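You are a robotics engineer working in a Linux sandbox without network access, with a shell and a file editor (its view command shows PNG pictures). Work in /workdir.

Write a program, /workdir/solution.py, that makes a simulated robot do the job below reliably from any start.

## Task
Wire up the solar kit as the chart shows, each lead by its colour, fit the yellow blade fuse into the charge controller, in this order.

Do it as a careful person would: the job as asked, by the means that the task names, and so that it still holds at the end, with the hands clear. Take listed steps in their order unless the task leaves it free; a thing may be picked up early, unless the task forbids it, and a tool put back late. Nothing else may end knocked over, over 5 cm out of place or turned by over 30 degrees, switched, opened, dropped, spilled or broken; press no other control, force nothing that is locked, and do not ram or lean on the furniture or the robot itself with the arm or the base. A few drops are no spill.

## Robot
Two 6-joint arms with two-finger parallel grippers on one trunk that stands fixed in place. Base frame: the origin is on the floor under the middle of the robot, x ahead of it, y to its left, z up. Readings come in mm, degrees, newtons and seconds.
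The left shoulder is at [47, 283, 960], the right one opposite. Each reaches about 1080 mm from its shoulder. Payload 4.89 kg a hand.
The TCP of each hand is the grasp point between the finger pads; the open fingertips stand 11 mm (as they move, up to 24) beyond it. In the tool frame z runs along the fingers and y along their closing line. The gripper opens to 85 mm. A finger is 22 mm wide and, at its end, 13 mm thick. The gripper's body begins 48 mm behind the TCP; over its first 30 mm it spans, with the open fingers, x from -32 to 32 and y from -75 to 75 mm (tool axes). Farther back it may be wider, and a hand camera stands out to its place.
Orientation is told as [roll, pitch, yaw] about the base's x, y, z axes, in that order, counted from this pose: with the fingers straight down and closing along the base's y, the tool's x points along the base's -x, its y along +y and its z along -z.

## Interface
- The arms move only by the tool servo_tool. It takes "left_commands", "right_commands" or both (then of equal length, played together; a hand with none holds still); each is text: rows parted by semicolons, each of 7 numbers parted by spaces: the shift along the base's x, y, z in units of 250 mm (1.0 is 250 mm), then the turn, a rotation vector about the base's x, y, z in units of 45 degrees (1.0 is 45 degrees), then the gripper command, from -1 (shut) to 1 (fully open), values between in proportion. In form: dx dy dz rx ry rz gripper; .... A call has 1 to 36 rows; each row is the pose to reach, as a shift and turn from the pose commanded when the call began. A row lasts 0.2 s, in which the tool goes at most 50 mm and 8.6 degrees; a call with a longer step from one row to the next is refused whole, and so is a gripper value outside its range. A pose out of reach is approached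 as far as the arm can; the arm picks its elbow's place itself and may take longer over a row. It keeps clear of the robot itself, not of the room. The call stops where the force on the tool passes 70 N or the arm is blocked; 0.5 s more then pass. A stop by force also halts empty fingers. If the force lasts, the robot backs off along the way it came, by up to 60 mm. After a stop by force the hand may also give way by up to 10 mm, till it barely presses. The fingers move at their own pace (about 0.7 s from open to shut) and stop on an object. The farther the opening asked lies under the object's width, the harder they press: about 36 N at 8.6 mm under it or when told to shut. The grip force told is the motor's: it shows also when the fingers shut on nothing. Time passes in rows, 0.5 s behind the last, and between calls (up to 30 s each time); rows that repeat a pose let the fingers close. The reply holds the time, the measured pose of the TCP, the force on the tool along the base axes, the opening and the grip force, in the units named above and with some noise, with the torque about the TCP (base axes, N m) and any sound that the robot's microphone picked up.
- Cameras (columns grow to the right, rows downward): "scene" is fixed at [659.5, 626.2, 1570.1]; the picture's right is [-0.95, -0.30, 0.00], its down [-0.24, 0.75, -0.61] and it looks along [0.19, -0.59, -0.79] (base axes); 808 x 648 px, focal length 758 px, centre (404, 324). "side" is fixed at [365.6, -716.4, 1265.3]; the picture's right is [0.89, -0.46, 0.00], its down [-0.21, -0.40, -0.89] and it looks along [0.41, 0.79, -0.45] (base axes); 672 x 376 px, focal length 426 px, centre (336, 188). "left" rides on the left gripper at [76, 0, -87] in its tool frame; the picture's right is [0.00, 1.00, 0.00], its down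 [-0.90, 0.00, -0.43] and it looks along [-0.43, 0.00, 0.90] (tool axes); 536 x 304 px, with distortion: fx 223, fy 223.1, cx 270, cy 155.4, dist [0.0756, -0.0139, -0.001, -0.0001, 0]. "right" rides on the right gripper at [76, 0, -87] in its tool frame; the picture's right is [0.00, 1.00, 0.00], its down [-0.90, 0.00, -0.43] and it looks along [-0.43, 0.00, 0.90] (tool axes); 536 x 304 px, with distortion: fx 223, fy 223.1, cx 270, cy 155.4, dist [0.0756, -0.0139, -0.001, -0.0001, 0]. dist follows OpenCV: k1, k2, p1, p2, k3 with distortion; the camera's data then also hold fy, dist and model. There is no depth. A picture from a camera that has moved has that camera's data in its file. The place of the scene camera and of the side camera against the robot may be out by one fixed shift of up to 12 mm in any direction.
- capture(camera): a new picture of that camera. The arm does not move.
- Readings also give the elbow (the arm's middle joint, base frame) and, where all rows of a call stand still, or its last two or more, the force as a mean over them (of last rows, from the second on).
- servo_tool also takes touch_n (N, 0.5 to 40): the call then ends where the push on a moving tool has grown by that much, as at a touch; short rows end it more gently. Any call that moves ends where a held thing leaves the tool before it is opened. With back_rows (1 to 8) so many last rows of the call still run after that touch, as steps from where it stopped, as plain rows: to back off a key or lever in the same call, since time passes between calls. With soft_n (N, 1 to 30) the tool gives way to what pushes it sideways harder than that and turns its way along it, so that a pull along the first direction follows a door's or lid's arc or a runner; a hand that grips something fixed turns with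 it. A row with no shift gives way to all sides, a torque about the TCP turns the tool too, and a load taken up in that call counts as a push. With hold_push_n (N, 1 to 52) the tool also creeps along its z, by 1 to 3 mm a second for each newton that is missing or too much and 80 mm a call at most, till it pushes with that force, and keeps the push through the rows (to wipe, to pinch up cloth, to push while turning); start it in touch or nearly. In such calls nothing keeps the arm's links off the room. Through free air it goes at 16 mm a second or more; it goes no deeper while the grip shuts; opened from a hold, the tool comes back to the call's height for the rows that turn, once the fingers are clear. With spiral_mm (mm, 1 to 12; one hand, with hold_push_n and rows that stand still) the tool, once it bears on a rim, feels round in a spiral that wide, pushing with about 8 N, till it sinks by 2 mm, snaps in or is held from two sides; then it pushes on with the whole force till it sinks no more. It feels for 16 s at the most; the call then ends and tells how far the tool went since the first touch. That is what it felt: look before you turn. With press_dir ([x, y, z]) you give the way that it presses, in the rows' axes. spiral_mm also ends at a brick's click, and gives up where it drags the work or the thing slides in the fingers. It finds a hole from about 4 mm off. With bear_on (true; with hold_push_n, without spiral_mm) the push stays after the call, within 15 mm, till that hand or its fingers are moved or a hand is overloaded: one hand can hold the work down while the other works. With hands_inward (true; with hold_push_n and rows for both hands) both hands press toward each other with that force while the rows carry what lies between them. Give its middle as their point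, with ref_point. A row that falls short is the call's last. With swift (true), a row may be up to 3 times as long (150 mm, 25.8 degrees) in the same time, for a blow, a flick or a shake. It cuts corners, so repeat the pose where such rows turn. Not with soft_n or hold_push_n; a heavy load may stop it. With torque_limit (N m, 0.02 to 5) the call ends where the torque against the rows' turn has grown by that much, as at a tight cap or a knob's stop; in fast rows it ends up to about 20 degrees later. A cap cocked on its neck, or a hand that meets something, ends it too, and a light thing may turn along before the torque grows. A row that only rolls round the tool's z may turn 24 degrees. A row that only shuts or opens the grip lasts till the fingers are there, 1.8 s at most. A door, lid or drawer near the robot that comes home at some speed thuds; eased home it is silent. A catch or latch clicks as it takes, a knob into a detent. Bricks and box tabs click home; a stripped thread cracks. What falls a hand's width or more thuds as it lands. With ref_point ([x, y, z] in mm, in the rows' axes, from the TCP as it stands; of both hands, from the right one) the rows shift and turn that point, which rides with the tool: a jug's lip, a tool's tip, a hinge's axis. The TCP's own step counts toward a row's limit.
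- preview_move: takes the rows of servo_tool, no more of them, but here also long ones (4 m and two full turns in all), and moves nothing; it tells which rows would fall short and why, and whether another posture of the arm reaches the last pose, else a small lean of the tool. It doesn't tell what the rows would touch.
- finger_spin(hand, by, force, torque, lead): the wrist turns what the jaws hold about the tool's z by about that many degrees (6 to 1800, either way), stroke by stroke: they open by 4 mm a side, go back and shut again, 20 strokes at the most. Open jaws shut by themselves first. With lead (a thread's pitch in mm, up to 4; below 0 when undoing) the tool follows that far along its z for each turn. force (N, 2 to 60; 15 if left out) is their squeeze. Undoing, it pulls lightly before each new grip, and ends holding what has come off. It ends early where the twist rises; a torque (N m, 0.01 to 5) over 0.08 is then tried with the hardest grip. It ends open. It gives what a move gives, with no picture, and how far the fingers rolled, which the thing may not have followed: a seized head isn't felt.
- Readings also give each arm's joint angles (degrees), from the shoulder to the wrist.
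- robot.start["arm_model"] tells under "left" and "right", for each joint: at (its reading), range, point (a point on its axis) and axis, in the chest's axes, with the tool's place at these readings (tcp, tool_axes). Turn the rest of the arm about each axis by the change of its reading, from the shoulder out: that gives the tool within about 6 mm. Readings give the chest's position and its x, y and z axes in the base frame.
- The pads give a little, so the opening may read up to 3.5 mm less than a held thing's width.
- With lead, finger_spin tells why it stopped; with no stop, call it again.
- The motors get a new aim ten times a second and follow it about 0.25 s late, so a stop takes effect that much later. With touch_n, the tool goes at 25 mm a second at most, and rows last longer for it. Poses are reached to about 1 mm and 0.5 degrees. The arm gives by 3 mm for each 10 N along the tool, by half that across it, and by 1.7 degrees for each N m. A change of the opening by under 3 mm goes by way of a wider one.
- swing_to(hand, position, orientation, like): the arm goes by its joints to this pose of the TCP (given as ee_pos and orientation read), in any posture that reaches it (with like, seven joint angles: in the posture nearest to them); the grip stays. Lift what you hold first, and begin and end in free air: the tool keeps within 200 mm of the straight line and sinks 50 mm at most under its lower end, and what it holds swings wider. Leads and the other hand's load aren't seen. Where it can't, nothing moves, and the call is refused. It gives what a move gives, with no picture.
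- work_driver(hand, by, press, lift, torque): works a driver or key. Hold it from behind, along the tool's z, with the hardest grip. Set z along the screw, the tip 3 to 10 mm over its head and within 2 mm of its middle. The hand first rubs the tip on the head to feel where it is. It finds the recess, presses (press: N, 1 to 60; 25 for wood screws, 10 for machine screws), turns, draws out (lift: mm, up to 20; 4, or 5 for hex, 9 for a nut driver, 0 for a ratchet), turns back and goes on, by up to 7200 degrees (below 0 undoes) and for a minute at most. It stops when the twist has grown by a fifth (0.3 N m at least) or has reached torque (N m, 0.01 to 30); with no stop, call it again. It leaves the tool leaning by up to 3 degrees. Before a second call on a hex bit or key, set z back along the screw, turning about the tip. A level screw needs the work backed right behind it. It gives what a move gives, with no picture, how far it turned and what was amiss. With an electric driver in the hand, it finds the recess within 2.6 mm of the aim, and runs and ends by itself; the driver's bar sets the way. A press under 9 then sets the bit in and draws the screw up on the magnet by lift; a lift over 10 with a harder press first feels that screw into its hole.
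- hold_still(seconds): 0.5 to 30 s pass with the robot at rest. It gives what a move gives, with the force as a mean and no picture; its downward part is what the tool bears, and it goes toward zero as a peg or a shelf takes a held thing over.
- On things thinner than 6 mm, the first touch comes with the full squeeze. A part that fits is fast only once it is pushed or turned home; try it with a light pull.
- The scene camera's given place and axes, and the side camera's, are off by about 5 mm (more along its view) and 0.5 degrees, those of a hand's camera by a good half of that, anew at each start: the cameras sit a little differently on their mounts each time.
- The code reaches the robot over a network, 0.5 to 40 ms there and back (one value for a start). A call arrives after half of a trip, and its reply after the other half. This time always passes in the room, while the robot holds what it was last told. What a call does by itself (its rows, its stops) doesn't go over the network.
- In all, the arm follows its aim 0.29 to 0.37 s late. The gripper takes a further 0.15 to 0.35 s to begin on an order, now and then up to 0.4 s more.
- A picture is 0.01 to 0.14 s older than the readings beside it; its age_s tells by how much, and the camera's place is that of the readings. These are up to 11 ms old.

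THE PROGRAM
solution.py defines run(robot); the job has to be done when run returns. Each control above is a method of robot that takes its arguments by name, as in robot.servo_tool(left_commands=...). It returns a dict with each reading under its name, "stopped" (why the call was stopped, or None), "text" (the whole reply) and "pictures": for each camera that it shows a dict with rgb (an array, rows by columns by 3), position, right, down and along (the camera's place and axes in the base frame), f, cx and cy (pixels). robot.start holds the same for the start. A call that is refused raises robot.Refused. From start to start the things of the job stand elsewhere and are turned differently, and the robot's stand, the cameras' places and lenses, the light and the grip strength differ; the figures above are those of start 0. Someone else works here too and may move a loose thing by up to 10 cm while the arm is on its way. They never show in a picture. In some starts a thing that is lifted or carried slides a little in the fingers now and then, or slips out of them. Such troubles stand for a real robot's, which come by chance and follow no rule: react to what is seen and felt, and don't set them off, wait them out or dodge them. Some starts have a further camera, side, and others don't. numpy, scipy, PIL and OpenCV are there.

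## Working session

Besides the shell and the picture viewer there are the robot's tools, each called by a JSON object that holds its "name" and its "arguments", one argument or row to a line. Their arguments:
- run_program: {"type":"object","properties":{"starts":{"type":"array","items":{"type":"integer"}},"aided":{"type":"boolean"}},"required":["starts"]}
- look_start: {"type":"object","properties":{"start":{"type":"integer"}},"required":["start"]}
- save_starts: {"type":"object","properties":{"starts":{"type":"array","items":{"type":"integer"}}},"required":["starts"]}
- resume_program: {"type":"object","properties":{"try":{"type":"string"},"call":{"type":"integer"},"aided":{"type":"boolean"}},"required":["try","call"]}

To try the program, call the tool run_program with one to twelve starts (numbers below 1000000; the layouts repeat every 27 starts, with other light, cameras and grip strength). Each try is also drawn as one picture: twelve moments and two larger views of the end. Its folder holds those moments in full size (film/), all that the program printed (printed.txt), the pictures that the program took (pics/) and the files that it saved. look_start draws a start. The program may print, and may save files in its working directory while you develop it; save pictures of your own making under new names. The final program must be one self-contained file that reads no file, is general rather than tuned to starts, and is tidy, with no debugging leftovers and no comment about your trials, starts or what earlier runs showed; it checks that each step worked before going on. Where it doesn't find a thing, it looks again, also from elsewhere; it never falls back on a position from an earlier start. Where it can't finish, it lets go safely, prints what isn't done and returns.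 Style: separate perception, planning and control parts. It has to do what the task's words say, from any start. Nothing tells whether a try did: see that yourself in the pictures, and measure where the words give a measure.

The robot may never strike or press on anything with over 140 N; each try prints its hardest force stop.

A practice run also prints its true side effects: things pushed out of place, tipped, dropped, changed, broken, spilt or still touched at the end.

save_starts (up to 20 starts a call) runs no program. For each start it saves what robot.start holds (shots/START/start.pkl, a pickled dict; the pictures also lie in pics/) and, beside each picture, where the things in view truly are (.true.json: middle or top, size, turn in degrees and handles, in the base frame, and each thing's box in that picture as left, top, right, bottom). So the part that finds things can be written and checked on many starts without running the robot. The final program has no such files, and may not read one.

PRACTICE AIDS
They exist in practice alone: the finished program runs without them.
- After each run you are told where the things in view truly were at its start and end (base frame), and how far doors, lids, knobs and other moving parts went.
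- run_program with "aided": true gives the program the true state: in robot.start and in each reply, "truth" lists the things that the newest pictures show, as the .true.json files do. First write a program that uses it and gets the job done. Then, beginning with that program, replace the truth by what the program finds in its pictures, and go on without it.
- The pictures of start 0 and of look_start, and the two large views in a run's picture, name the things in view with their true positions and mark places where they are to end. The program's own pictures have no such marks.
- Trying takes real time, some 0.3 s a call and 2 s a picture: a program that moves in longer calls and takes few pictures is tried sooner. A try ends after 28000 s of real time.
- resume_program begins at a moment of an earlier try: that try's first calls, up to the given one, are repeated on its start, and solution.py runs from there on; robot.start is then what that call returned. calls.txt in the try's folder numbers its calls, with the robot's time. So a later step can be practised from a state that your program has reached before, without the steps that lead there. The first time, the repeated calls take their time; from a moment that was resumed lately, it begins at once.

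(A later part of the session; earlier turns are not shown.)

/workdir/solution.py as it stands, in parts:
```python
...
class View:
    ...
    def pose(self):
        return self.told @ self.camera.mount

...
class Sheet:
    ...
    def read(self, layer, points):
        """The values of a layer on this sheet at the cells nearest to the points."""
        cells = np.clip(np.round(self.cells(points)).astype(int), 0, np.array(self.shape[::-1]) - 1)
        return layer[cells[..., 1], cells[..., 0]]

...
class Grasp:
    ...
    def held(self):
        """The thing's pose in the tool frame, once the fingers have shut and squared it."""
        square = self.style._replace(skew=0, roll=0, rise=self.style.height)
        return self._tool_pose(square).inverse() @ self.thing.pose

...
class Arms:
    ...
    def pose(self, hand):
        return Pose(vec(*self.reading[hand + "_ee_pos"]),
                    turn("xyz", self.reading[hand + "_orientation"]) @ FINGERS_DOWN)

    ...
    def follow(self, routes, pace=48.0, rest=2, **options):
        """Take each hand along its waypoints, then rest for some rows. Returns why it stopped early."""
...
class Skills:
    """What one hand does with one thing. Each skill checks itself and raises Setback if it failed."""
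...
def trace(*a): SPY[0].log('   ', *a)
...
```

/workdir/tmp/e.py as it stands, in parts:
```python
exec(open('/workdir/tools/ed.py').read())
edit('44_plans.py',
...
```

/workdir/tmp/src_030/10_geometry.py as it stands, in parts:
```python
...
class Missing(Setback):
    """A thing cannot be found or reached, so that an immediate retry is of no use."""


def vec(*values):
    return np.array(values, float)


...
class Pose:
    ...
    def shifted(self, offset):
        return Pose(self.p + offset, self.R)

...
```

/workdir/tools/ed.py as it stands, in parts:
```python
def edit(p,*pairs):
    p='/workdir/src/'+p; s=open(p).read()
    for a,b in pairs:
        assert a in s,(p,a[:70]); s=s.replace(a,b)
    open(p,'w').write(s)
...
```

```bash
cd /workdir && cat src/60_job.py
```

```text
# ======================================================================================
# The job
# ======================================================================================

class Survey:
    """Finds the fixed parts, reads the chart and calibrates the hand cameras."""

    # (heading, tilt, roll) of the looks at the controller's sockets
    CALIBRATION_LOOKS = ((0, 38, 0), (35, 30, 0), (0, 20, 22), (0, 20, -22), (-35, 30, 0))

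    def __init__(self, arms):
        self.arms, self.space = arms, arms.space
        self.overviews = []

    def find_kit(self):
        kit = Kit(self._calibrate(self._find_controller()))
        kit.sockets.update({("controller", port): mouth for port, mouth in zip(PORTS, port_mouths(kit.frame))})
        self._find_devices(kit)
        self.space.update(kit)
        self._locate_sockets(kit)
        self.space.update(kit)
        return kit

    def _overview(self, ahead, spread):
        """One look with each hand, from high up."""
        views = self.arms.view_both([vec(ahead, y, BENCH_HEIGHT + 20) for y in (spread, -spread)], 420, 25)
        self.overviews += views
        return views

    def _find_controller(self):
        for ahead, spread in ((880, 220), (880, 420), (960, 180), (760, 250)):
            for holder in map(find_holder, self._overview(ahead, spread)):
                frame = None if holder is None else self._confirm(level_pose(holder - HOLDER_TOP + 8 * UP, 0.0))
                if frame is not None:
                    return frame
        raise Setback("the charge controller was not found")

    def _confirm(self, guess):
        """The controller's frame if it stands near the guess. Nothing is mapped yet, so the hand feels its way."""
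        try:
            for distance, tilt in ((200, 40), (270, 32)):
                for view in self.arms.view(None, guess.to_world((0, 0, SOCKET_HEIGHT)), distance, 0, tilt, touch_n=8.0):
                    frame = find_controller(view, guess)
                    if frame is not None:
                        return frame
        except Setback as setback:
            print(f"Setback: {setback}")
        return None

    def _calibrate(self, rough):
        self.space.update(Kit(rough))
        views = []
        for distance in (200, 175, 240):
            views += [view for hand in HANDS for look in self.CALIBRATION_LOOKS
                      for view in self.arms.view(hand, rough.to_world((0, 0, SOCKET_HEIGHT)), distance, *look)]
            frame = calibrate(views, rough)
            if frame is not None:
                return frame
        raise Setback("the views of the controller disagree")

    def _find_devices(self, kit):
        for offset in (None, 300, -300, 480, -480):
            if offset is not None:
                self.overviews += self.arms.view(None, kit.frame.to_world((0, offset, 20)), 340, 0, 35)
            places = find_devices(self.overviews, kit.frame)
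            if places is not None:
                kit.sockets.update({(device, device): place for device, place in places.items()})
                return
        raise Setback("not all four devices were found")

    def _locate_sockets(self, kit):
        views = []
        for device in sorted(PORTS, key=lambda name: kit.sockets[name, name][1]):
            guess, mouth = kit.sockets[device, device], None
            for distance, heading, tilt in ((160, 0, 40), (160, 25, 35), (160, -25, 35), (130, 0, 48), (200, 0, 25)):
                views += self.arms.view(None, guess, distance, heading, tilt)
                near = [view for view in views if np.linalg.norm(view.pose.p - guess) < 270]
                mouth = locate_socket(near, kit.frame, guess)
                if mouth is not None:
                    break
            if mouth is None:
                raise Setback(f"the {device}'s socket was not found")
            kit.sockets[device, device] = mouth

    def read_wiring(self, kit):
        """The lead colour for each port."""
        for offset, *look in ((0, 400, 0, 55), (80, 380, 10, 48), (-80, 380, -10, 48), (0, 480, 0, 42)):
            for view in self.arms.view(None, kit.frame.to_world((280, offset, 125)), *look):
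                wiring = read_chart(view, kit.frame)
                trace("chart", wiring)  #DEV
                if wiring is not None:
                    return wiring
        raise Setback("the chart could not be read")


class Bench:
    """Keeps track of the loose things, and looks for them where they are not as last seen."""

    SOCKET_LOOKS = ((190, 0, 25), (190, 30, 25), (190, -30, 25), (230, 0, 0))      # (distance, heading, tilt)

    def __init__(self, arms, kit):
        self.arms, self.kit = arms, kit
        self.things, self.overviews = [], []
        self.table = None
        self.fuse_on_table = True

    def take_stock(self, loose):
        """Look over the whole table, for the rest and for the things of these colours."""
        frame, colours = self.kit.frame, (*loose, "wood")
        views = [view for x, tilt in ((-180, -6), (-50, 12))
                 for view in self.arms.view_both(frame.to_world([(x, 240, 0), (x, -240, 0)]), 310, tilt)]
        if self.table is None:
            self.kit.table_front = find_table_front(views[:2], frame) or self.kit.table_front
        self.table, self.overviews = TableMap(views, self.kit, loose), views
        self.things = [thing for thing in self.things if thing.colour not in colours or thing.on_controller(self.kit)]
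        self.things = distinct(self.things + [
            thing for view in views for colour in colours
            for thing in self._sight(view, colour, frame.to_world((-100, 0, 0)), (460, 1300))])

    def known(self, kind, colour):
        return [thing for thing in self.things if (thing.kind, thing.colour) == (kind, colour)]

    def stowed_fuse_has_moved(self):
        """Whether none of the latest overviews shows the fuse where it was laid on the controller."""
        return any(all(coverage(view, view.layers[fuse.colour], fuse) < 0.45 for view in self.overviews)
                   for fuse in self.known("fuse", "yellow") if fuse.on_controller(self.kit))

    def note(self, old, place):
        """The thing has been moved to the place, or has left the table if there is none."""
        self.things = [thing for thing in self.things if thing.name != old.name or thing.distance(old.pose.p) > 15]
        if place is not None:
            self.things.append(replace(old, pose=place))

    def note_landing(self, plug, point):
        """The lead has been hoisted by this plug, and its other plug set down under the point."""
        landed = replace(plug, pose=level_pose(vec(*point[:2], self.kit.table + HALF_HEIGHT["plug"]), 0.0))
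        self.things = [thing for thing in self.things if thing.name != plug.name] + [landed]

    def find(self, kind, colour):
        """Fresh sightings of such things, and of all things of their colour, from the first place that has one."""
        self.fuse_on_table |= kind == "fuse"
        for spot, distance, tilt in self._search_looks(kind, colour):
            for view in self.arms.view(None, spot, distance, 0, tilt):
                seen = self._sight(view, colour, spot)
                best = next((thing for thing in seen if thing.kind == kind), None)
                if best is not None and best.trust < 0.9:
                    seen = self._look_closer(best, seen)
                wanted = [thing for thing in seen if thing.kind == kind]
                if wanted:
                    self.things = [thing for thing in self.things if thing.name != wanted[0].name
                                   or kind == "plug" and thing.distance(view.pose.p) > 200] + wanted
                    return wanted, seen
        raise Missing(f"no {colour} {kind} was found")

    def _look_closer(self, thing, seen):
        """What is seen from nearer. Glare or a lead may hide the thing from one angle."""
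        for tilt in (0, 20):
            for view in self.arms.view(None, thing.pose.p, 215, 0, tilt):
                seen = self._sight(view, thing.colour, thing.pose.p)
                if any(other.kind == thing.kind for other in seen):
                    return seen
        return seen

    def _search_looks(self, kind, colour):
        """(place, distance, tilt): where last seen, then all over the table, then between the devices."""
        frame = self.kit.frame
        known = [thing.pose.p for thing in self.known(kind, colour)]
        if len(known) == 2 and np.linalg.norm(known[0] - known[1]) < 120:
            known = [np.mean(known, axis=0)]
        grid = [frame.to_world((x, y, 0)) for x in (-60, -220) for y in (0, 260, -260)]
        grid.sort(key=lambda spot: np.linalg.norm(spot - (known or [frame.p])[0]))
        return ([(spot, 215, 0) for spot in known] + [(spot, 290, 0) for spot in grid]
                + [(frame.to_world((50, y, 0)), 280, 0) for y in self.kit.gaps()]
                + [(frame.to_world((-150, y, 0)), 320, 0) for y in (500, -500)]
                + [(frame.to_world((-70, y, 0)), 250, 30) for y in range(-450, 451, 180)])

    def _sight(self, view, colour, centre, size=(400, 560)):
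        fuse_too = colour == "yellow" and self.fuse_on_table
        things = find_things(view, self.kit, colour, centre, size, fuse_too)
        things = distinct(things + (find_on_controller(view, self.kit) if fuse_too else []))
        trace("sight", [(t.name, t.pose.p, round(t.pose.heading), round(t.match, 2), round(t.trust, 2)) for t in things])  #DEV
        return things

    def check_sockets(self):
        """Look at the plugs that were seated, and forget those that have come out."""
        self.arms.heard_pop, views = False, []
        for socket in self.kit.seated_in_line():
            mouth, colour, verdicts = self.kit.sockets[socket], self.kit.seated[socket], []
            near = [view for view in views if abs(view.pose.p[1] - mouth[1]) < 110]
            fresh = (view for look in self.SOCKET_LOOKS for view in self.arms.view(None, mouth, *look))
            for view in itertools.chain(near, fresh):
                views = [view]
                verdicts.append(socket_filled(view, self.kit, socket, colour))
                if verdicts[-1] or verdicts.count(False) == 2:
                    break
            if not any(verdicts) and (verdicts.count(False) == 2 or self._has_loose_plug(colour)):
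                print(f"Setback: the {colour} plug has come out of the {socket[0]}")
                trace("SETBACK not seated", socket)  #DEV
                del self.kit.seated[socket]

    def _has_loose_plug(self, colour):
        self.take_stock([colour])
        return bool(self.known("plug", colour))

    def check_holder(self):
        """Look at the fuse that was fitted, and forget it if it is not there."""
        fuse = Thing("fuse", "yellow", self.kit.fuse_seat(0))
        self.arms.space.update(self.kit, [fuse])
        views = (view for heading in (0, 30, -30) for view in self.arms.view(None, fuse.pose.p, 200, heading, 35))
        if not any(coverage(view, view.layers[fuse.colour], fuse) > 0.5 for view in views):
            print("Setback: the fuse has come out of its holder")
            self.kit.fuse_fitted = False


class Job:
    TRIES = 8          # steps for each plug, and for the fuse
    ROUNDS = 4         # of wiring and checking

    def __init__(self, robot):
        self.arms = Arms(robot, Space(robot.start))
        self.kit = self.wiring = self.bench = self.planner = self.skills = self.rest_home = None
        JOB[:] = [self]  #DEV

    def do(self):
        self.prepare()
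        self.stow_fuse()
        for _ in range(self.ROUNDS):
            self.wire()
            self.restore_rest()
            if self.bench.fuse_on_table:
                self.stow_fuse()
            self.press_plugs_home()
            self.bench.check_sockets()
            if not any(map(self.open_sockets, PORTS)) and self.fit_fuse():
                return

    def prepare(self):
        self.arms.width = dict.fromkeys(HANDS, 28.0)
        survey = Survey(self.arms)
        self.kit = survey.find_kit()
        trace("frame", self.kit.frame.p, "%.2f" % self.kit.frame.heading, {k[0][:3]: v for k, v in self.kit.sockets.items() if k[0] != "controller"})  #DEV
        self.wiring = survey.read_wiring(self.kit)
        self.planner = Planner(self.arms.space, self.kit)
        self.skills = Skills(self.arms, self.planner)
        self.bench = Bench(self.arms, self.kit)
        self.bench.take_stock(COLOURS)
        self.rest_home = next((rest.pose for rest in self.bench.known("rest", "wood")), None)

    def handle(self, kind, colour, plan_for, settled=lambda thing: False, tries=TRIES):
        """Find a thing and bring it step by step to its goal, looking anew after each step or setback."""
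        for _ in range(tries):
            plan = None
            self._update_space(kind)
            try:
                things, seen = self.bench.find(kind, colour)
                things = [thing for thing in things[:2 if kind == "plug" else 1] if not settled(thing)]
                if not things:
                    return True
                thing, plan = self._choose(things, seen, plan_for)
                neighbours = [other for other in seen if other is not thing]
                trace("plan", thing.name, thing.pose.p, plan and (plan.action, plan.grasp.thing.kind, "%.0f" % plan.cost, plan.grasp.hand, tuple(round(v, 1) for v in plan.grasp.style), plan.place and (plan.place.p, round(plan.place.heading)), plan.socket, plan.descent and plan.descent[0].p))  #DEV
                if plan is None:
                    self._draw_out(thing, neighbours)
                elif self._carry_out(thing, plan, neighbours):
                    return True
            except Missing as missing:
                print(f"Setback: {missing}")
                trace("SETBACK", missing)  #DEV
                return False
            except Setback as setback:
                print(f"Setback: {setback}")
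                trace("SETBACK", setback)  #DEV
                if plan is not None:
                    self.planner.failed.append(plan.grasp)
                self._recover()
        return False

    def _update_space(self, handled):
        """Keep the hands off the seated plugs, and off what lies on the controller unless it is to be handled."""
        stowed = [thing for thing in self.bench.things if thing.kind != handled and thing.on_controller(self.kit)]
        self.arms.space.update(self.kit, stowed)

    def _choose(self, things, seen, plan_for):
        """(thing, plan) that is cheapest; a thing that is seen badly is a second choice."""
        things = sorted(things, key=lambda thing: self.kit.frame.to_local(thing.pose.p)[0])
        best, best_cost = (things[0], None), math.inf
        for thing in things:
            handicap = 20.0 * max(0.0, 0.9 - min(thing.trust, thing.match))
            if handicap < best_cost:
                plan = plan_for(thing, Clutter(thing, self.kit, [other for other in seen if other is not thing]))
                if plan is not None and plan.cost + handicap < best_cost:
                    best, best_cost = (thing, plan), plan.cost + handicap
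        return best

    def _carry_out(self, thing, plan, neighbours):
        """Do one planned step. True if the thing has then reached its goal."""
        skills = self.skills
        skills.pinch(skills.close_in(plan.grasp, neighbours), gently=thing.kind == "fuse" and plan.action != "fit")
        if plan.action == "slide":
            skills.slide(plan.place)
        else:
            skills.lift()
            if plan.descent:
                skills.hoist(plan.descent)
                self.bench.note_landing(thing, plan.descent[0].p)
            if plan.action == "carry":
                skills.set_down(plan.place)
            elif plan.socket:
                skills.plug_in(plan.socket)
            else:
                skills.fit_fuse()
        self.bench.note(thing, plan.place and plan.place @ plan.grasp.thing.pose.inverse() @ thing.pose)
        return plan.action == "fit" or plan.descent is not None

    def _draw_out(self, thing, neighbours):
        way = self.planner.dragging(thing, Clutter(thing, self.kit, neighbours))
        if way is None:
            raise Missing(f"the {thing.name} is out of the hands' reach")
        self.skills.drag(*way)
        self.bench.note(thing, thing.pose.shifted(way[2]))

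    def _recover(self):
        """After a setback, put down what is still in the hand and note where it should be looked for."""
        skills = self.skills
        if skills.grasp is None:
            return
        hand, thing, opening = skills.grasp.hand, skills.grasp.thing, skills.grasp.opening
        now = self.arms.pose(hand) @ skills.held
        others = [other for other in self.bench.things if other.distance(thing.pose.p) > 15]
        place = self.planner.resting_place(thing, now, others)
        try:
            if skills.holding():
                skills.set_down(place)
            else:
                place = level_pose(vec(*now.p[:2], place.p[2]), now.heading)
        except Setback as setback:
            print(f"Setback: {setback}")
            trace("SETBACK in recovery", setback)  #DEV
        if skills.grasp is not None:
            skills.grasp = None
            self.arms.grip(hand, opening)
        self.bench.note(thing, place)

    def stow_fuse(self):
        """Lay the fuse on the controller, where no lead can cover it or sweep it away."""
        plan_for = functools.partial(self.planner.for_fuse, fit=False)
        stowed = self.handle("fuse", "yellow", plan_for, settled=lambda fuse: fuse.on_controller(self.kit))
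        self.bench.fuse_on_table = not stowed

    def open_sockets(self, port):
        return [socket for socket in ((port, port), ("controller", port)) if socket not in self.kit.seated]

    def connect(self, port):
        """Plug in what is still loose of the port's lead."""
        colour, sockets = self.wiring[port], self.open_sockets(port)
        if len(sockets) == 2:
            plan_for = functools.partial(self.planner.for_first_plug, table=self.bench.table, sockets=sockets)
            self.handle("plug", colour, plan_for)
        sockets = self.open_sockets(port)
        if len(sockets) == 1:
            self.handle("plug", colour, functools.partial(self.planner.for_second_plug, socket=sockets[0]))

    def lay_aside(self, port, ports):
        """Lay the port's lead out of the way of the other ports' leads."""
        others = [other for other in ports if other != port]
        plan_for = functools.partial(self.planner.for_laying_aside, table=self.bench.table, ports=others)
        self.handle("plug", self.wiring[port], plan_for, tries=self.TRIES // 2)

    def finish_leads(self):
        """Plug in the leads that hang by one plug."""
        for port in PORTS:
            if len(self.open_sockets(port)) == 1:
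                self.connect(port)

    def wire(self):
        """Wire the leads one by one, laying aside first what is in their way."""
        self.finish_leads()
        ports, laid_aside = [port for port in PORTS if len(self.open_sockets(port)) == 2], []
        while ports:
            self.bench.take_stock([self.wiring[port] for port in ports])
            if self.bench.stowed_fuse_has_moved():
                trace("SETBACK stowed fuse has moved")  #DEV
                self.stow_fuse()
            plugs = {port: [plug.pose.p for plug in self.bench.known("plug", self.wiring[port])] for port in ports}
            port, obstacle = Sequence(self.kit, self.wiring, self.bench.table, plugs).next_step(laid_aside)
            trace("order", port, obstacle)  #DEV
            if obstacle is None:
                self.connect(port)
                ports.remove(port)
            else:
                self.lay_aside(obstacle, ports)
                laid_aside.append(obstacle)
            if self.arms.heard_pop:
                self.bench.check_sockets()
                self.finish_leads()

    def press_plugs_home(self):
        """A tug on its lead can ease a seated plug out by less than a picture shows."""
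        self._update_space("plug")
        for socket in self.kit.seated_in_line():
            try:
                self.skills.press_home(socket)
            except Setback as setback:
                print(f"Setback: {setback}")
                trace("SETBACK", setback)  #DEV
                if isinstance(setback, EmptyGrip):
                    del self.kit.seated[socket]

    def restore_rest(self):
        """Put the fuse rest back if the leads have swept it aside."""
        home = self.rest_home

        def in_place(rest):
            trace("rest off by %.0f %.0f" % (rest.distance(home.p), wrap_half(rest.pose.heading - home.heading)))  #DEV
            return rest.distance(home.p) < 35 and abs(wrap_half(rest.pose.heading - home.heading)) < 20

        if home is not None:
            self.handle("rest", "wood", functools.partial(self.planner.for_rest, home=home), settled=in_place)

    def fit_fuse(self):
        """True once the fuse is home. One that has fallen among the leads is left for the next round."""
        plan_for = functools.partial(self.planner.for_fuse, fit=True)
        self.handle("fuse", "yellow", plan_for, settled=lambda fuse: not fuse.on_controller(self.kit))
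        if self.kit.fuse_fitted:
            self.bench.check_holder()
        return self.kit.fuse_fitted

    def withdraw(self):
        for hand in HANDS:
            try:
                self.arms.travel({hand: self.arms.space.parking(hand)})
            except Setback as setback:
                print(f"Setback: {setback}")

    def undone(self):
        """What is left of the job, in words."""
        if self.wiring is None:
            return ["the whole job"]
        plugs = [f"the {self.wiring[port]} lead's plug in the {device}" for port in PORTS
                 for device, _ in self.open_sockets(port)]
        return plugs + ([] if self.kit.fuse_fitted else ["the fuse"])


def run(robot):
    job = Job(robot)
    try:
        job.do()
        for y in (200, -200): job.arms.view(None, job.kit.frame.to_world((-100, y, 0)), 330, 0, 0)  #DEV
    except Setback as setback:
        print(f"Given up: {setback}")
    job.withdraw()
    undone = job.undone()
    print("Not done: " + "; ".join(undone) if undone else "Done: the kit is wired and the fuse is fitted.")
```

```bash
cd /workdir && python3 - <<'E'
exec(open('tools/ed.py').read())
edit('src/10_geometry.py',('''so that an immediate retry is of no use."""
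''','''so that an immediate retry is of no use."""


class EmptyGrip(Setback):
    """The fingers have shut on nothing."""
'''))
E
sed -n 8,24p src/10_geometry.py; python3 tools/build.py final; awk 'length>120' solution.py; python3 tmp/unused.py; wc -l solution.py; cat exp/ease.py
```

```text
FINGERS_DOWN = np.diag([-1.0, 1.0, -1.0])


class Setback(Exception):
    """A step did not work out; the caller may look again and retry."""


class Missing(Setback):
    """A thing cannot be found or reached, so that an immediate retry is of no use."""


def vec(*values):
    return np.array(values, float)


def unit(v):
    return v / np.maximum(np.linalg.norm(v, axis=-1, keepdims=True), 1e-9)
2523 lines
never loaded: ['_', '__init__', '__matmul__', '__post_init__', 'run']
undefined pinch EmptyGrip
undefined press_plugs_home EmptyGrip
2523 solution.py
# experiment: ease seated plugs out again, and spoil the first two fuse insertions
_let_go = Skills.let_go
EASE = {"panel": 6.0, "lamp": 8.0, "fan": 11.0}
def let_go(self):
    last = list(self.kit.seated)[-1] if self.kit.seated else None
    if last is not None and list(self.kit.seated.values()).count(self.kit.seated[last]) == 2 and last[1] in EASE and self.grasp.thing.colour == self.kit.seated[last]:
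        hand = self.grasp.hand
        self.arms.follow({hand: [self.arms.aim[hand].shifted(-EASE.pop(last[1]) * self.kit.frame.R[:, 0])]}, pace=3.0)
        trace("EASED", last, self.arms.reading.get("heard"), self.arms.pose(hand).p)
    _let_go(self)
Skills.let_go = let_go
_fit = Skills.fit_fuse
SPOIL = [0, 6.0]
def fit_fuse(self):
    if SPOIL:
        off = SPOIL.pop()
        if off:
            self.held = self.held.shifted(vec(off, 0, 0))
        else:
            self._insert = lambda *a: False
    try: _fit(self)
    finally: self.__dict__.pop('_insert', None)
Skills.fit_fuse = fit_fuseTraceback (most recent call last):
  File "<stdin>", line 2, in <module>
  File "<string>", line 2, in edit
FileNotFoundError: [Errno 2] No such file or directory: '/workdir/src/src/10_geometry.py'
```

```bash
cd /workdir && cat src/44_plans.py
```

```text
# --- What to do with a thing ----------------------------------------------------------

@dataclass
class Plan:
    """One step for a thing: "fit" it where it belongs, or "carry" or "slide" what is grasped to the place.

    With a descent, the plug's whole lead is first hoisted clear of the table and then laid down anew.
    """
    cost: float
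    action: str
    grasp: Grasp
    place: Pose = None
    socket: tuple = None
    descent: list = None


def cheapest(*plans):
    return min(filter(None, plans), key=lambda plan: plan.cost, default=None)


class Planner:
    DETOUR = 13.0          # the cost of setting a thing down and taking it anew
    TUG = 24.0             # the cost of drawing a plug out by its lead
    WRAP = 20.0            # the cost of taking a thing over a wired lead, round which its own lead may wrap
    RETRY = 14.0           # the cost of a grasp like one that has failed
    LIMIT = 80.0
    LAID_SPAN = (350.0, 480.0)     # between the plugs of a lead that is laid down straight

    def __init__(self, space, kit):
        self.space, self.kit = space, kit
        self.failed = []       # the grasps that led to a setback

    def failures(self, grasp):
        return sum(map(grasp.resembles, self.failed))

    def _failures_at(self, thing, place):
        return sum(grasp.thing.name == thing.name and grasp.thing.distance(place.p) < 20 for grasp in self.failed)

    def plugging_pose(self, hand, held, socket):
        """The tool's pose with the held plug home in the socket, rolled as little as can be; else None."""
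        seat = self.kit.seat(socket)
        for roll in (0, 12, -12, 24, -24):
            pose = Pose(seat.p, seat.R @ turn("x", roll)) @ held.inverse()
            steps = (pose, pose.shifted(-25 * seat.R[:, 0]), backed_off(pose, 25), backed_off(pose))
            if all(self.space.gap(hand, step, PLUG_WIDTH + 12) >= 2.0 for step in steps):
                return pose
        return None

    def fitting_pose(self, hand, held):
        """The tool's pose with the held fuse home in its holder; None if the hand cannot get there."""
        for heading in (0, 180):
            pose = self.kit.fuse_seat(heading) @ held.inverse()
            if all(self.space.gap(hand, pose.shifted(up * UP), FUSE_WIDTH) > 0 for up in (12, 45)):
                return pose
        return None

    def seated_grasp(self, socket):
        """A grasp on the plug that sits in the socket; None if there is no room for one."""
        plug = Thing("plug", self.kit.seated[socket], self.kit.seat(socket))
        return next((grasp for _, grasp in self._grasps(plug, None, SEATED_STYLES, HANDS, self.LIMIT)), None)

    def for_first_plug(self, plug, clutter, table, sockets):
        """Hoist the lead by this plug, lay its other plug down in the open, and fit this one in either socket."""
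        @functools.cache
        def laying(hand, socket):
            end = self.kit.sockets[socket] - 80 * self.kit.frame.R[:, 0]
            onward = np.sum([self.kit.sockets[other] - self.kit.sockets[socket] for other in sockets], axis=0)
            costs = self._landing_costs(plug, table, end) + np.where((self._spots - end) @ onward > 0, 0, np.inf)
            return self._cheapest_descent(hand, costs[None], [end])

        def finish(grasp):
            ways = [(laying(grasp.hand, socket), socket) for socket in sockets
                    if self.plugging_pose(grasp.hand, grasp.held, socket) is not None]
            return cheapest(*(Plan(way[0], "fit", grasp, socket=socket, descent=way[2]) for way, socket in ways if way))

        return self._for_plug(plug, clutter, finish)

    def for_second_plug(self, plug, clutter, socket):
        """Fit the loose plug of a lead whose other plug is seated."""
        def finish(grasp):
            return self.plugging_pose(grasp.hand, grasp.held, socket) and Plan(0.0, "fit", grasp, socket=socket)

        return self._for_plug(plug, clutter, finish)

    def for_laying_aside(self, plug, clutter, table, ports):
        """Hoist the lead and lay it out straight: off the other loose leads, and clear of the ports' future Vs."""
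        spots, loose = self._spots, [colour for colour in table.loose if colour != plug.colour]
        covered = np.max([np.maximum(70 - self.kit.clearance(port, spots), 0) for port in ports], axis=0)
        crowded = self._spot_costs(plug, table)
        ends = [index for index in range(0, len(spots), 5) if crowded[index] < 12]
        costs = []
        for index in ends:
            line = spots[:, None] + np.linspace(0, 1, 25)[:, None] * (spots[index] - spots)[:, None]
            costs.append(self._landing_costs(plug, table, spots[index]) + crowded[index]
                         + 0.6 * np.minimum(covered, covered[index]) + 0.1 * np.maximum(covered, covered[index])
                         + 0.8 * np.maximum(45 - table.room(loose, line).min(axis=1), 0))
        laying = functools.cache(lambda hand: self._cheapest_descent(hand, np.array(costs), spots[ends]))

        def finish(grasp):
            if laying(grasp.hand) is None:
                return None
            cost, end, descent = laying(grasp.hand)
            place = level_pose(end + HALF_HEIGHT["plug"] * UP, heading_of(end - descent[0].p))
            fits = can_enter(self.space, grasp.hand, place @ grasp.held.inverse(), grasp.opening)
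            return Plan(cost, "carry", grasp, place, descent=descent) if fits else None

        return self._for_plug(plug, clutter, finish)

    def for_fuse(self, fuse, clutter, fit):
        """Fit the fuse if that is asked and it lies well; else bring it onto the controller's top."""
        def fittable(grasp):
            return self.fitting_pose(grasp.hand, grasp.held) and Plan(0.0, "fit", grasp)

        def usable(place):
            on_table = place.p[2] < self.kit.table + 30
            return on_table or self._direct(replace(fuse, pose=place), None, FITTING_STYLES, fittable) is not None

        direct = self._direct(fuse, clutter, FITTING_STYLES, fittable) if fit else None
        places = [(0.02 * abs(heading) + 0.05 * x, self._on_controller(x, y, heading))
                  for x, y in ((30, 58), (30, -58), (45, 65), (45, -65)) for heading in (40, -40, 65, -65, 95, -95)]
        places += [(cost + self.DETOUR, place) for cost, place in self._table_places(fuse, clutter)]
        return cheapest(direct, self._carrying(fuse, clutter, places, usable, direct))

    def for_rest(self, rest, clutter, home):
        """Slide the fuse rest back to where it was."""
        place = level_pose(home.p, rest.pose.heading + wrap_half(home.heading - rest.pose.heading))
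        for cost, grasp in self._grasps(rest, clutter, MOVING_STYLES["rest"], HANDS, self.LIMIT):
            if self._can_slide(grasp, place):
                return Plan(cost, "slide", grasp, place)
        return None

    def _for_plug(self, plug, clutter, finish):
        """The plan that finish makes of a good grasp, or a step that makes such a grasp possible."""
        def usable(place):
            return self._direct(replace(plug, pose=place), None, PLUGGING_STYLES[:2], finish) is not None

        anchors = [self.kit.sockets[other] for other, colour in self.kit.seated.items() if colour == plug.colour]
        places = [(cost, place) for cost, place in self._table_places(plug, clutter)
                  if all(np.linalg.norm(place.p - anchor) < LEAD_LENGTH - 60 for anchor in anchors)]
        best = self._direct(plug, clutter, PLUGGING_STYLES, finish)
        best = cheapest(best, self._carrying(plug, clutter, places, usable, best))
        return cheapest(best, self._tugging(plug, clutter, best))

    def _spots(self):
        """Points of the table on which a plug may be laid."""
        grid = itertools.product(np.arange(-70, self.kit.table_front + 45, -15), np.arange(-600, 601, 15), [0.0])
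        return self.kit.frame.to_world(list(grid))

    def _spot_costs(self, plug, table):
        others = [colour for colour in (*COLOURS, "wood") if colour != plug.colour]
        x = self.kit.frame.to_local(self._spots)[:, 0]
        return (0.02 * np.maximum(60 - table.room(others, self._spots), 0) ** 2
                + 0.2 * (np.maximum(x + 100, 0) + np.maximum(self.kit.table_front + 75 - x, 0)))

    def _landing_costs(self, plug, table, end):
        """For each spot, the cost of landing a plug there with its lead running toward the end."""
        along = (end - self._spots) * vec(1, 1, 0)
        span = np.linalg.norm(along, axis=1)
        tails = self._spots[:, None] + np.arange(25, 130, 25)[:, None] * unit(along)[:, None]
        costs = self._spot_costs(plug, table) + 0.5 * np.maximum(25 - table.room(["wood"], tails).min(axis=1), 0)
        shortest, longest = self.LAID_SPAN
        return np.where((shortest < span) & (span < longest), costs + 0.03 * (longest - span), np.inf)

    def _cheapest_descent(self, hand, costs, ends):
        """(cost, end, waypoints) of the cheapest descent that the hand can make; costs is by end and by spot."""
        def reachable(points, stage):
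            _, height, tilt = self.space.DESCENT[stage]
            poses = [self.space.outstretched(hand, point + height * UP, tilt) for point in points]
            return [self.space.gap(hand, pose, 0) > 0 for pose in poses]

        costs = np.where(np.outer(reachable(ends, -1), reachable(self._spots, 0)), costs, np.inf)
        for end, spot in zip(*np.unravel_index(np.argsort(costs, axis=None)[:60], costs.shape)):
            descent = np.isfinite(costs[end, spot]) and self.space.descent(hand, self._spots[spot], ends[end])
            if descent:
                return costs[end, spot], ends[end], descent
        return None

    def _grasps(self, thing, clutter, priced_styles, hands, limit):
        def more_cost(grasp):
            return grasp.crowding(clutter) + self.RETRY * self.failures(grasp) if clutter else 0.0

        return grasps_by_cost(self.space, thing, priced_styles, hands, more_cost, limit)

    def _direct(self, thing, clutter, priced_styles, finish):
        """The cheapest plan that finish makes of a grasp. Its cost leaves out what no other grasp could save."""
        best_style = priced_styles[0][1]
        typical = best_style, best_style._replace(tilt=best_style.tilt + 10)
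        samples = {hand: cheapest(*(finish(Grasp(hand, thing, style)) for style in typical)) for hand in HANDS}
        hands = [hand for hand in HANDS if samples[hand]]
        best, least = None, min((samples[hand].cost for hand in hands), default=0.0)
        for cost, grasp in self._grasps(thing, clutter, priced_styles, hands, self.LIMIT):
            if best and cost >= best.cost:
                break
            plan = finish(grasp)
            best = cheapest(best, plan and replace(plan, cost=cost + plan.cost - least))
        return best

    def _carrying(self, thing, clutter, places, usable, rival):
        """The cheapest way to set the thing down at a usable place, if that is cheaper than the rival plan."""
        best, limit = None, rival.cost - self.DETOUR if rival else self.LIMIT
        least = min((cost for cost, _ in places), default=0.0)
        places = [(cost - least + self.RETRY * self._failures_at(thing, place), place) for cost, place in places]
        places.sort(key=lambda priced: priced[0])
        is_usable = functools.cache(lambda index: usable(places[index][1]))
        for cost, grasp in itertools.islice(self._grasps(thing, clutter, MOVING_STYLES[thing.kind], HANDS, limit), 30):
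            for index, (more, place) in enumerate(places):
                total = cost + more
                if total >= limit:
                    break
                pose = place @ grasp.held.inverse()
                if can_enter(self.space, grasp.hand, pose, grasp.opening, 0.3) and is_usable(index):
                    best, limit = Plan(total + self.DETOUR, "carry", grasp, place), total
                    break
        return best

    def _tugging(self, plug, clutter, rival):
        """The cheapest way to draw the plug backward by its lead, if that is cheaper than the rival plan."""
        best, limit = None, (rival.cost if rival else self.LIMIT) - self.TUG
        shifts = [plug.pose.R @ vec(-back, aside, 0) for back in (45, 70, 95) for aside in (0, 30, -30)]
        prices = [self._cramping(plug.pose.p + shift, clutter) + 0.04 * np.linalg.norm(shift) for shift in shifts]
        for index, stretch in list(enumerate(clutter.stretches))[1::2]:
            for cost, grasp in itertools.islice(self._grasps(stretch, clutter, MOVING_STYLES["lead"], HANDS, limit), 4):
                for price, shift in sorted(zip(prices, shifts), key=lambda priced: priced[0]):
                    total = cost + 0.4 * index + 0.5 * (price - min(prices))
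                    if total < limit and self._can_slide(grasp, stretch.pose.shifted(shift)):
                        best, limit = Plan(total + self.TUG, "slide", grasp, stretch.pose.shifted(shift)), total
        return best

    def _can_slide(self, grasp, place):
        end = place @ grasp.thing.pose.inverse() @ grasp.pose
        return (can_enter(self.space, grasp.hand, end, grasp.opening)
                and self.space.clear(grasp.hand, [grasp.pose, end], grasp.width, 2.0, -1.0))

    def _cramping(self, point, clutter):
        """The cost of leaving a thing at this point of the table."""
        x = self.kit.frame.to_local(point)[0]
        return 0.4 * (max(0.0, 42 - clutter.sheet.read(clutter.room, point)) + max(0.0, x + 60)
                      + 2 * max(0.0, self.kit.table_front + 45 - x))

    def _table_places(self, thing, clutter):
        """Roomy places on the table near the thing, with it turned toward the kit, as (cost, pose)."""
        frame = self.kit.frame
        now = frame.inverse() @ thing.pose
        places = []
        for x in np.arange(-75, self.kit.table_front + 55, -25):
            for y in now.p[1] + np.arange(-300, 301, 25):
                spot = vec(x, y, HALF_HEIGHT[thing.kind])
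                cost = (0.05 * np.linalg.norm(spot - now.p) + self._cramping(frame.to_world(spot), clutter)
                        + self.WRAP * clutter.beyond_wired_lead(frame.to_world(spot)))
                for swing in {round(np.clip(-now.heading, -most, most)) for most in (20, 55, 100)}:
                    if np.linalg.norm(spot - now.p) > 30 or abs(swing) > 30:
                        heading = now.heading + swing
                        places.append((cost + 0.03 * abs(heading), frame @ level_pose(spot, heading)))
        return places

    def _on_controller(self, x, y, heading):
        return self.kit.frame @ level_pose((x, y, CASE_HEIGHT + HALF_HEIGHT["fuse"]), heading)

    def resting_place(self, thing, now, others):
        """Where to put a held thing down for a fresh grip: a plug nearby, clear of the others; else where it was."""
        if thing.kind == "fuse":
            return thing.pose
        local = self.kit.frame.to_local(now.p)
        x = np.clip(local[0], self.kit.table_front + 60, -100)
        strands = [self.kit.frame.to_local(self.kit.sockets[socket])[1] for socket in self.kit.seated]

        def cost(spot):
            point = self.kit.frame.to_world(spot)
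            return (0.1 * np.linalg.norm(spot - local) + sum(max(0.0, 75 - other.distance(point)) for other in others)
                    + sum(0.3 * max(0.0, 40 - abs(spot[1] - y)) for y in strands))

        spot = min((vec(x, local[1] + aside, HALF_HEIGHT[thing.kind]) for aside in range(-100, 101, 10)), key=cost)
        return level_pose(self.kit.frame.to_world(spot), now.heading)

    def dragging(self, thing, clutter):
        """(hand, tool pose with its shut fingertips on the thing, shift) to draw it out; else None."""
        frame, top = self.kit.frame, thing.pose.p + HALF_HEIGHT[thing.kind] * UP
        x = frame.to_local(top)[0]
        shifts = [frame.R @ vec(-max(x + 60, 40), aside, 0) for aside in ((0, 35, -35) if x < -15 else (0,))]
        shifts.sort(key=lambda shift: self._cramping(top + shift, clutter))
        rims = [thing.pose.R @ (side * thing.size * 0.4) for side in (*np.eye(3)[:2], *-np.eye(3)[:2])]
        for offset, shift in itertools.product([np.zeros(3), *rims], shifts):
            way = self._pressing(top + offset, shift)
            if way is not None:
                return *way, shift
        return None

    def _pressing(self, point, shift):
        """(hand, tool pose) with the most room to set the shut fingertips on the point and shift them; else None."""
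        best, best_gap = None, 1.5
        for tilt, hand, heading, roll in itertools.product(range(0, 51, 10), HANDS, range(-90, 91, 22),
                                                           range(-30, 31, 10)):
            axes = tool_axes(heading, tilt, roll)
            tips = box_corners((-11, -13, fingertip_reach(0)), (11, 13, fingertip_reach(0))) @ axes.T
            pose = Pose(point - tips[tips[:, 2] < tips[:, 2].min() + 1].mean(axis=0), axes)
            steps = [backed_off(pose, up) for up in (0, 30, 60, 90)]
            steps += [pose.shifted(share * shift) for share in (0.3, 0.6, 1)]
            gap = math.inf
            for step in steps:
                gap = min(gap, self.space.gap(hand, step, 0, 7.0), 8.0) if gap > best_gap else gap
            if gap > best_gap:
                best, best_gap = (hand, pose), gap
        return best
```

```bash
cd /workdir && cat src/50_arms.py
```

```text
# ======================================================================================
# Control
# ======================================================================================

class Arms:
    """Moves the hands and keeps their latest readings and the poses last commanded."""

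    MOST_ROWS = 36
    ROW_TURN = 8.0

    def __init__(self, robot, space):
        self.robot, self.space, self.reading = robot, space, robot.start
        self.aim = {hand: self.pose(hand) for hand in HANDS}
        self.width = {hand: 0.0 if self.reading[hand + "_grasp_force"] > 5 else self.opening(hand) for hand in HANDS}
        self.cameras = {}
        self.heard_pop = False      # as of a plug that leaves its socket; kept till the sockets are checked

    def pose(self, hand):
        return Pose(vec(*self.reading[hand + "_ee_pos"]),
                    turn("xyz", self.reading[hand + "_orientation"]) @ FINGERS_DOWN)

    def opening(self, hand):
        return float(np.clip(self.reading[hand + "_opening"], 0.0, 85.0))

    def force(self, hand):
        return vec(*self.reading[hand + "_ft_force"])

    def heard_catch(self):
        return any(sound in str(self.reading.get("heard", "")) for sound in ("snap", "click"))

    def _call(self, rows, **options):
        """One servo call; rows holds a list of poses for each hand that moves. Returns why it stopped."""
        commands = {}
        for hand, poses in rows.items():
            aim, grip = self.aim[hand], np.clip(self.width[hand] / 42.5 - 1, -1, 1)
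            numbers = [np.r_[(pose.p - aim.p) / 250, to_rotvec(pose.R @ aim.R.T) / 45, grip] for pose in poses]
            commands[hand + "_commands"] = "; ".join(" ".join(f"{n:.5f}" for n in row) for row in numbers)
        try:
            self.reading = self.robot.servo_tool(**commands, **options)
        except self.robot.Refused as refusal:
            raise Setback(f"a move was refused: {refusal}") from refusal
        self.heard_pop |= "pop" in str(self.reading.get("heard", ""))
        for hand, poses in rows.items():
            strayed = np.linalg.norm(self.pose(hand).p - poses[-1].p) > 25
            gave_way = self.reading["stopped"] or "hold_push_n" in options
            self.aim[hand] = self.pose(hand) if gave_way or strayed else poses[-1]
        return self.reading["stopped"]

    def _rows(self, hand, waypoints, pace):
        """Poses one row apart along the waypoints, with a gentle start and end; pace is mm a row."""
        poses = self.space.path(hand, [self.aim[hand], *waypoints], pace / 12)
        efforts = [max(np.linalg.norm(b.p - a.p) / pace, np.linalg.norm(to_rotvec(b.R @ a.R.T)) / self.ROW_TURN)
                   for a, b in itertools.pairwise(poses)]
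        done = np.cumsum([0.0] + efforts)
        for count in itertools.count(1):
            steps = np.minimum(0.3 * np.minimum(np.arange(1, count + 1), np.arange(count, 0, -1)), 0.9)
            if steps.sum() >= done[-1]:
                marks = np.cumsum(steps)[:-1] * done[-1] / steps.sum()
                return [poses[index] for index in np.searchsorted(done, marks)] + [poses[-1]]

    def follow(self, routes, pace=48.0, rest=2, **options):
        """Take each hand along its waypoints, then rest for some rows. Returns why it stopped early."""
        rows = {hand: self._rows(hand, waypoints, pace) for hand, waypoints in routes.items()}
        count = max(map(len, rows.values())) + rest
        rows = {hand: poses + poses[-1:] * (count - len(poses)) for hand, poses in rows.items()}
        for first in range(0, count, self.MOST_ROWS):
            stopped = self._call({hand: poses[first:first + self.MOST_ROWS] for hand, poses in rows.items()}, **options)
            if stopped:
                return stopped
        return None

    def move(self, hand, *waypoints, **options):
        stopped = self.follow({hand: waypoints}, **options)
        if stopped:
            raise Setback(f"the {hand} hand was stopped: {stopped}")

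    def travel(self, goals, load=(), **options):
        """Take each hand to its goal by a route that keeps clear of the kit."""
        for hand in goals:
            if self.space.gap(hand, self.aim[hand], self.opening(hand), 0.6 * HOVER_HEIGHT) < 0.3:
                self.follow({hand: [backed_off(self.aim[hand])]}, pace=20.0, rest=0)
        routes = {hand: self.space.route(hand, self.aim[hand], goal, max(self.opening(hand), self.width[hand]), load)
                  for hand, goal in goals.items()}
        if None in routes.values():
            raise Setback("there is no clear way for the hand")
        stopped = self.follow(routes, **options)
        if stopped:
            raise Setback(f"a hand was stopped on its way: {stopped}")

    def work_at(self, hand, goal, **options):
        """Take the hand to the goal, with the other hand parked out of its way."""
        other = HANDS[1 - HANDS.index(hand)]
        parking = self.space.parking(other)
        goals = {hand: goal}
        if np.linalg.norm(self.aim[other].p - parking.p) > 30:
            side = math.copysign(1.0, parking.p[1])
            goals[other] = parking
            if side * self.aim[other].p[1] - max(side * goal.p[1], side * self.aim[hand].p[1]) < 330:
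                self.travel({other: goals.pop(other)}, rest=0)
        self.travel(goals, **options)

    def view(self, hand, target, distance, heading=0.0, tilt=0.0, roll=0.0, **options):
        """Look at the target with this hand, or the nearer one. Returns a list of one view, or none."""
        nearest = sorted(HANDS, key=lambda h: abs(self.space.arms[h].base[1] - target[1])
                         + 0.1 * np.linalg.norm(self.aim[h].p - target))
        for hand in [hand] if hand else nearest:
            goal = self.space.viewpoint(hand, target, distance, heading, tilt, roll, self.width[hand])
            if goal is not None:
                self.work_at(hand, goal, rest=4, **options)
                return [self.look(hand)]
        return []

    def view_both(self, targets, distance, tilt):
        """One look with each hand, both at once; a hand that cannot see its target stays out of it."""
        goals = {hand: self.space.viewpoint(hand, target, distance, 0.0, tilt, 0.0, self.width[hand])
                 for hand, target in zip(HANDS, targets)}
        self.travel({hand: goal or self.space.parking(hand) for hand, goal in goals.items()}, rest=4)
        return [self.look(hand) for hand in HANDS if goals[hand]]

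    def settle(self, hand, goal):
        """Wait till the hand has come to rest, and take out what error is left."""
        self.move(hand, goal, pace=20.0, rest=3)
        self.aim[hand] = self.pose(hand)
        if np.linalg.norm(self.aim[hand].p - goal.p) > 0.5:
            self.move(hand, goal, pace=20.0)

    def probe(self, hand, goal, touch, pace=4.0):
        """Go slowly toward the goal. True if the hand touched something on the way."""
        return bool(self.follow({hand: [goal]}, pace=pace, rest=1, touch_n=touch))

    def press(self, hand, poses, direction, force, **options):
        """Go through the poses, one a row, while pushing with that force."""
        self._call({hand: poses}, hold_push_n=force, press_dir=list(map(float, direction)), **options)

    def grip(self, hand, width):
        """Move the fingers to that width. True if the call was stopped, as when they jam."""
        self.width[hand] = width
        return bool(self._call({hand: [self.aim[hand]] * 3}))

    def look(self, hand):
        picture = self.robot.capture(camera=hand)["pictures"][hand]
        if hand not in self.cameras:
            self.cameras[hand] = Camera(picture)
        return View(self.cameras[hand], picture, self.pose(hand), self.opening(hand))
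```

```bash
cd /workdir && python3 - <<'E'
exec(open('tools/ed.py').read())
edit('10_geometry.py',('''so that an immediate retry is of no use."""
''','''so that an immediate retry is of no use."""


class EmptyGrip(Setback):
    """The fingers have shut on nothing."""
'''))
E
sed -n 8,24p src/10_geometry.py; python3 tools/build.py final; awk 'length>120' solution.py; python3 tmp/unused.py; cp -r src tmp/src_034
cat > exp/ease.py <<'E'
# experiment: ease seated plugs out again, and spoil the first fuse insertion
_let_go = Skills.let_go
EASE = {"panel": 5.0, "lamp": 7.0, "fan": 8.5}
def let_go(self):
    last = list(self.kit.seated)[-1] if self.kit.seated else None
    if last is not None and list(self.kit.seated.values()).count(self.kit.seated[last]) == 2 and last[1] in EASE and self.grasp.thing.colour == self.kit.seated[last]:
        hand = self.grasp.hand
        self.arms.follow({hand: [self.arms.aim[hand].shifted(-EASE.pop(last[1]) * self.kit.frame.R[:, 0])]}, pace=3.0)
        trace("EASED", last, self.arms.reading.get("heard"), self.arms.pose(hand).p)
    _let_go(self)
Skills.let_go = let_go
_fit = Skills.fit_fuse
SPOIL = [9.0]
def fit_fuse(self):
    if SPOIL:
        self.held = self.held.shifted(vec(SPOIL.pop(), 0, 0))
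    _fit(self)
Skills.fit_fuse = fit_fuse
E
python3 tools/build.py exp/ease.py; python3 -c "import ast;ast.parse(open('solution.py').read())"
```

```text
FINGERS_DOWN = np.diag([-1.0, 1.0, -1.0])


class Setback(Exception):
    """A step did not work out; the caller may look again and retry."""


class Missing(Setback):
    """A thing cannot be found or reached, so that an immediate retry is of no use."""


class EmptyGrip(Setback):
    """The fingers have shut on nothing."""


def vec(*values):
    return np.array(values, float)
2527 lines
never loaded: ['_', '__init__', '__matmul__', '__post_init__', 'run']
2617 lines
```

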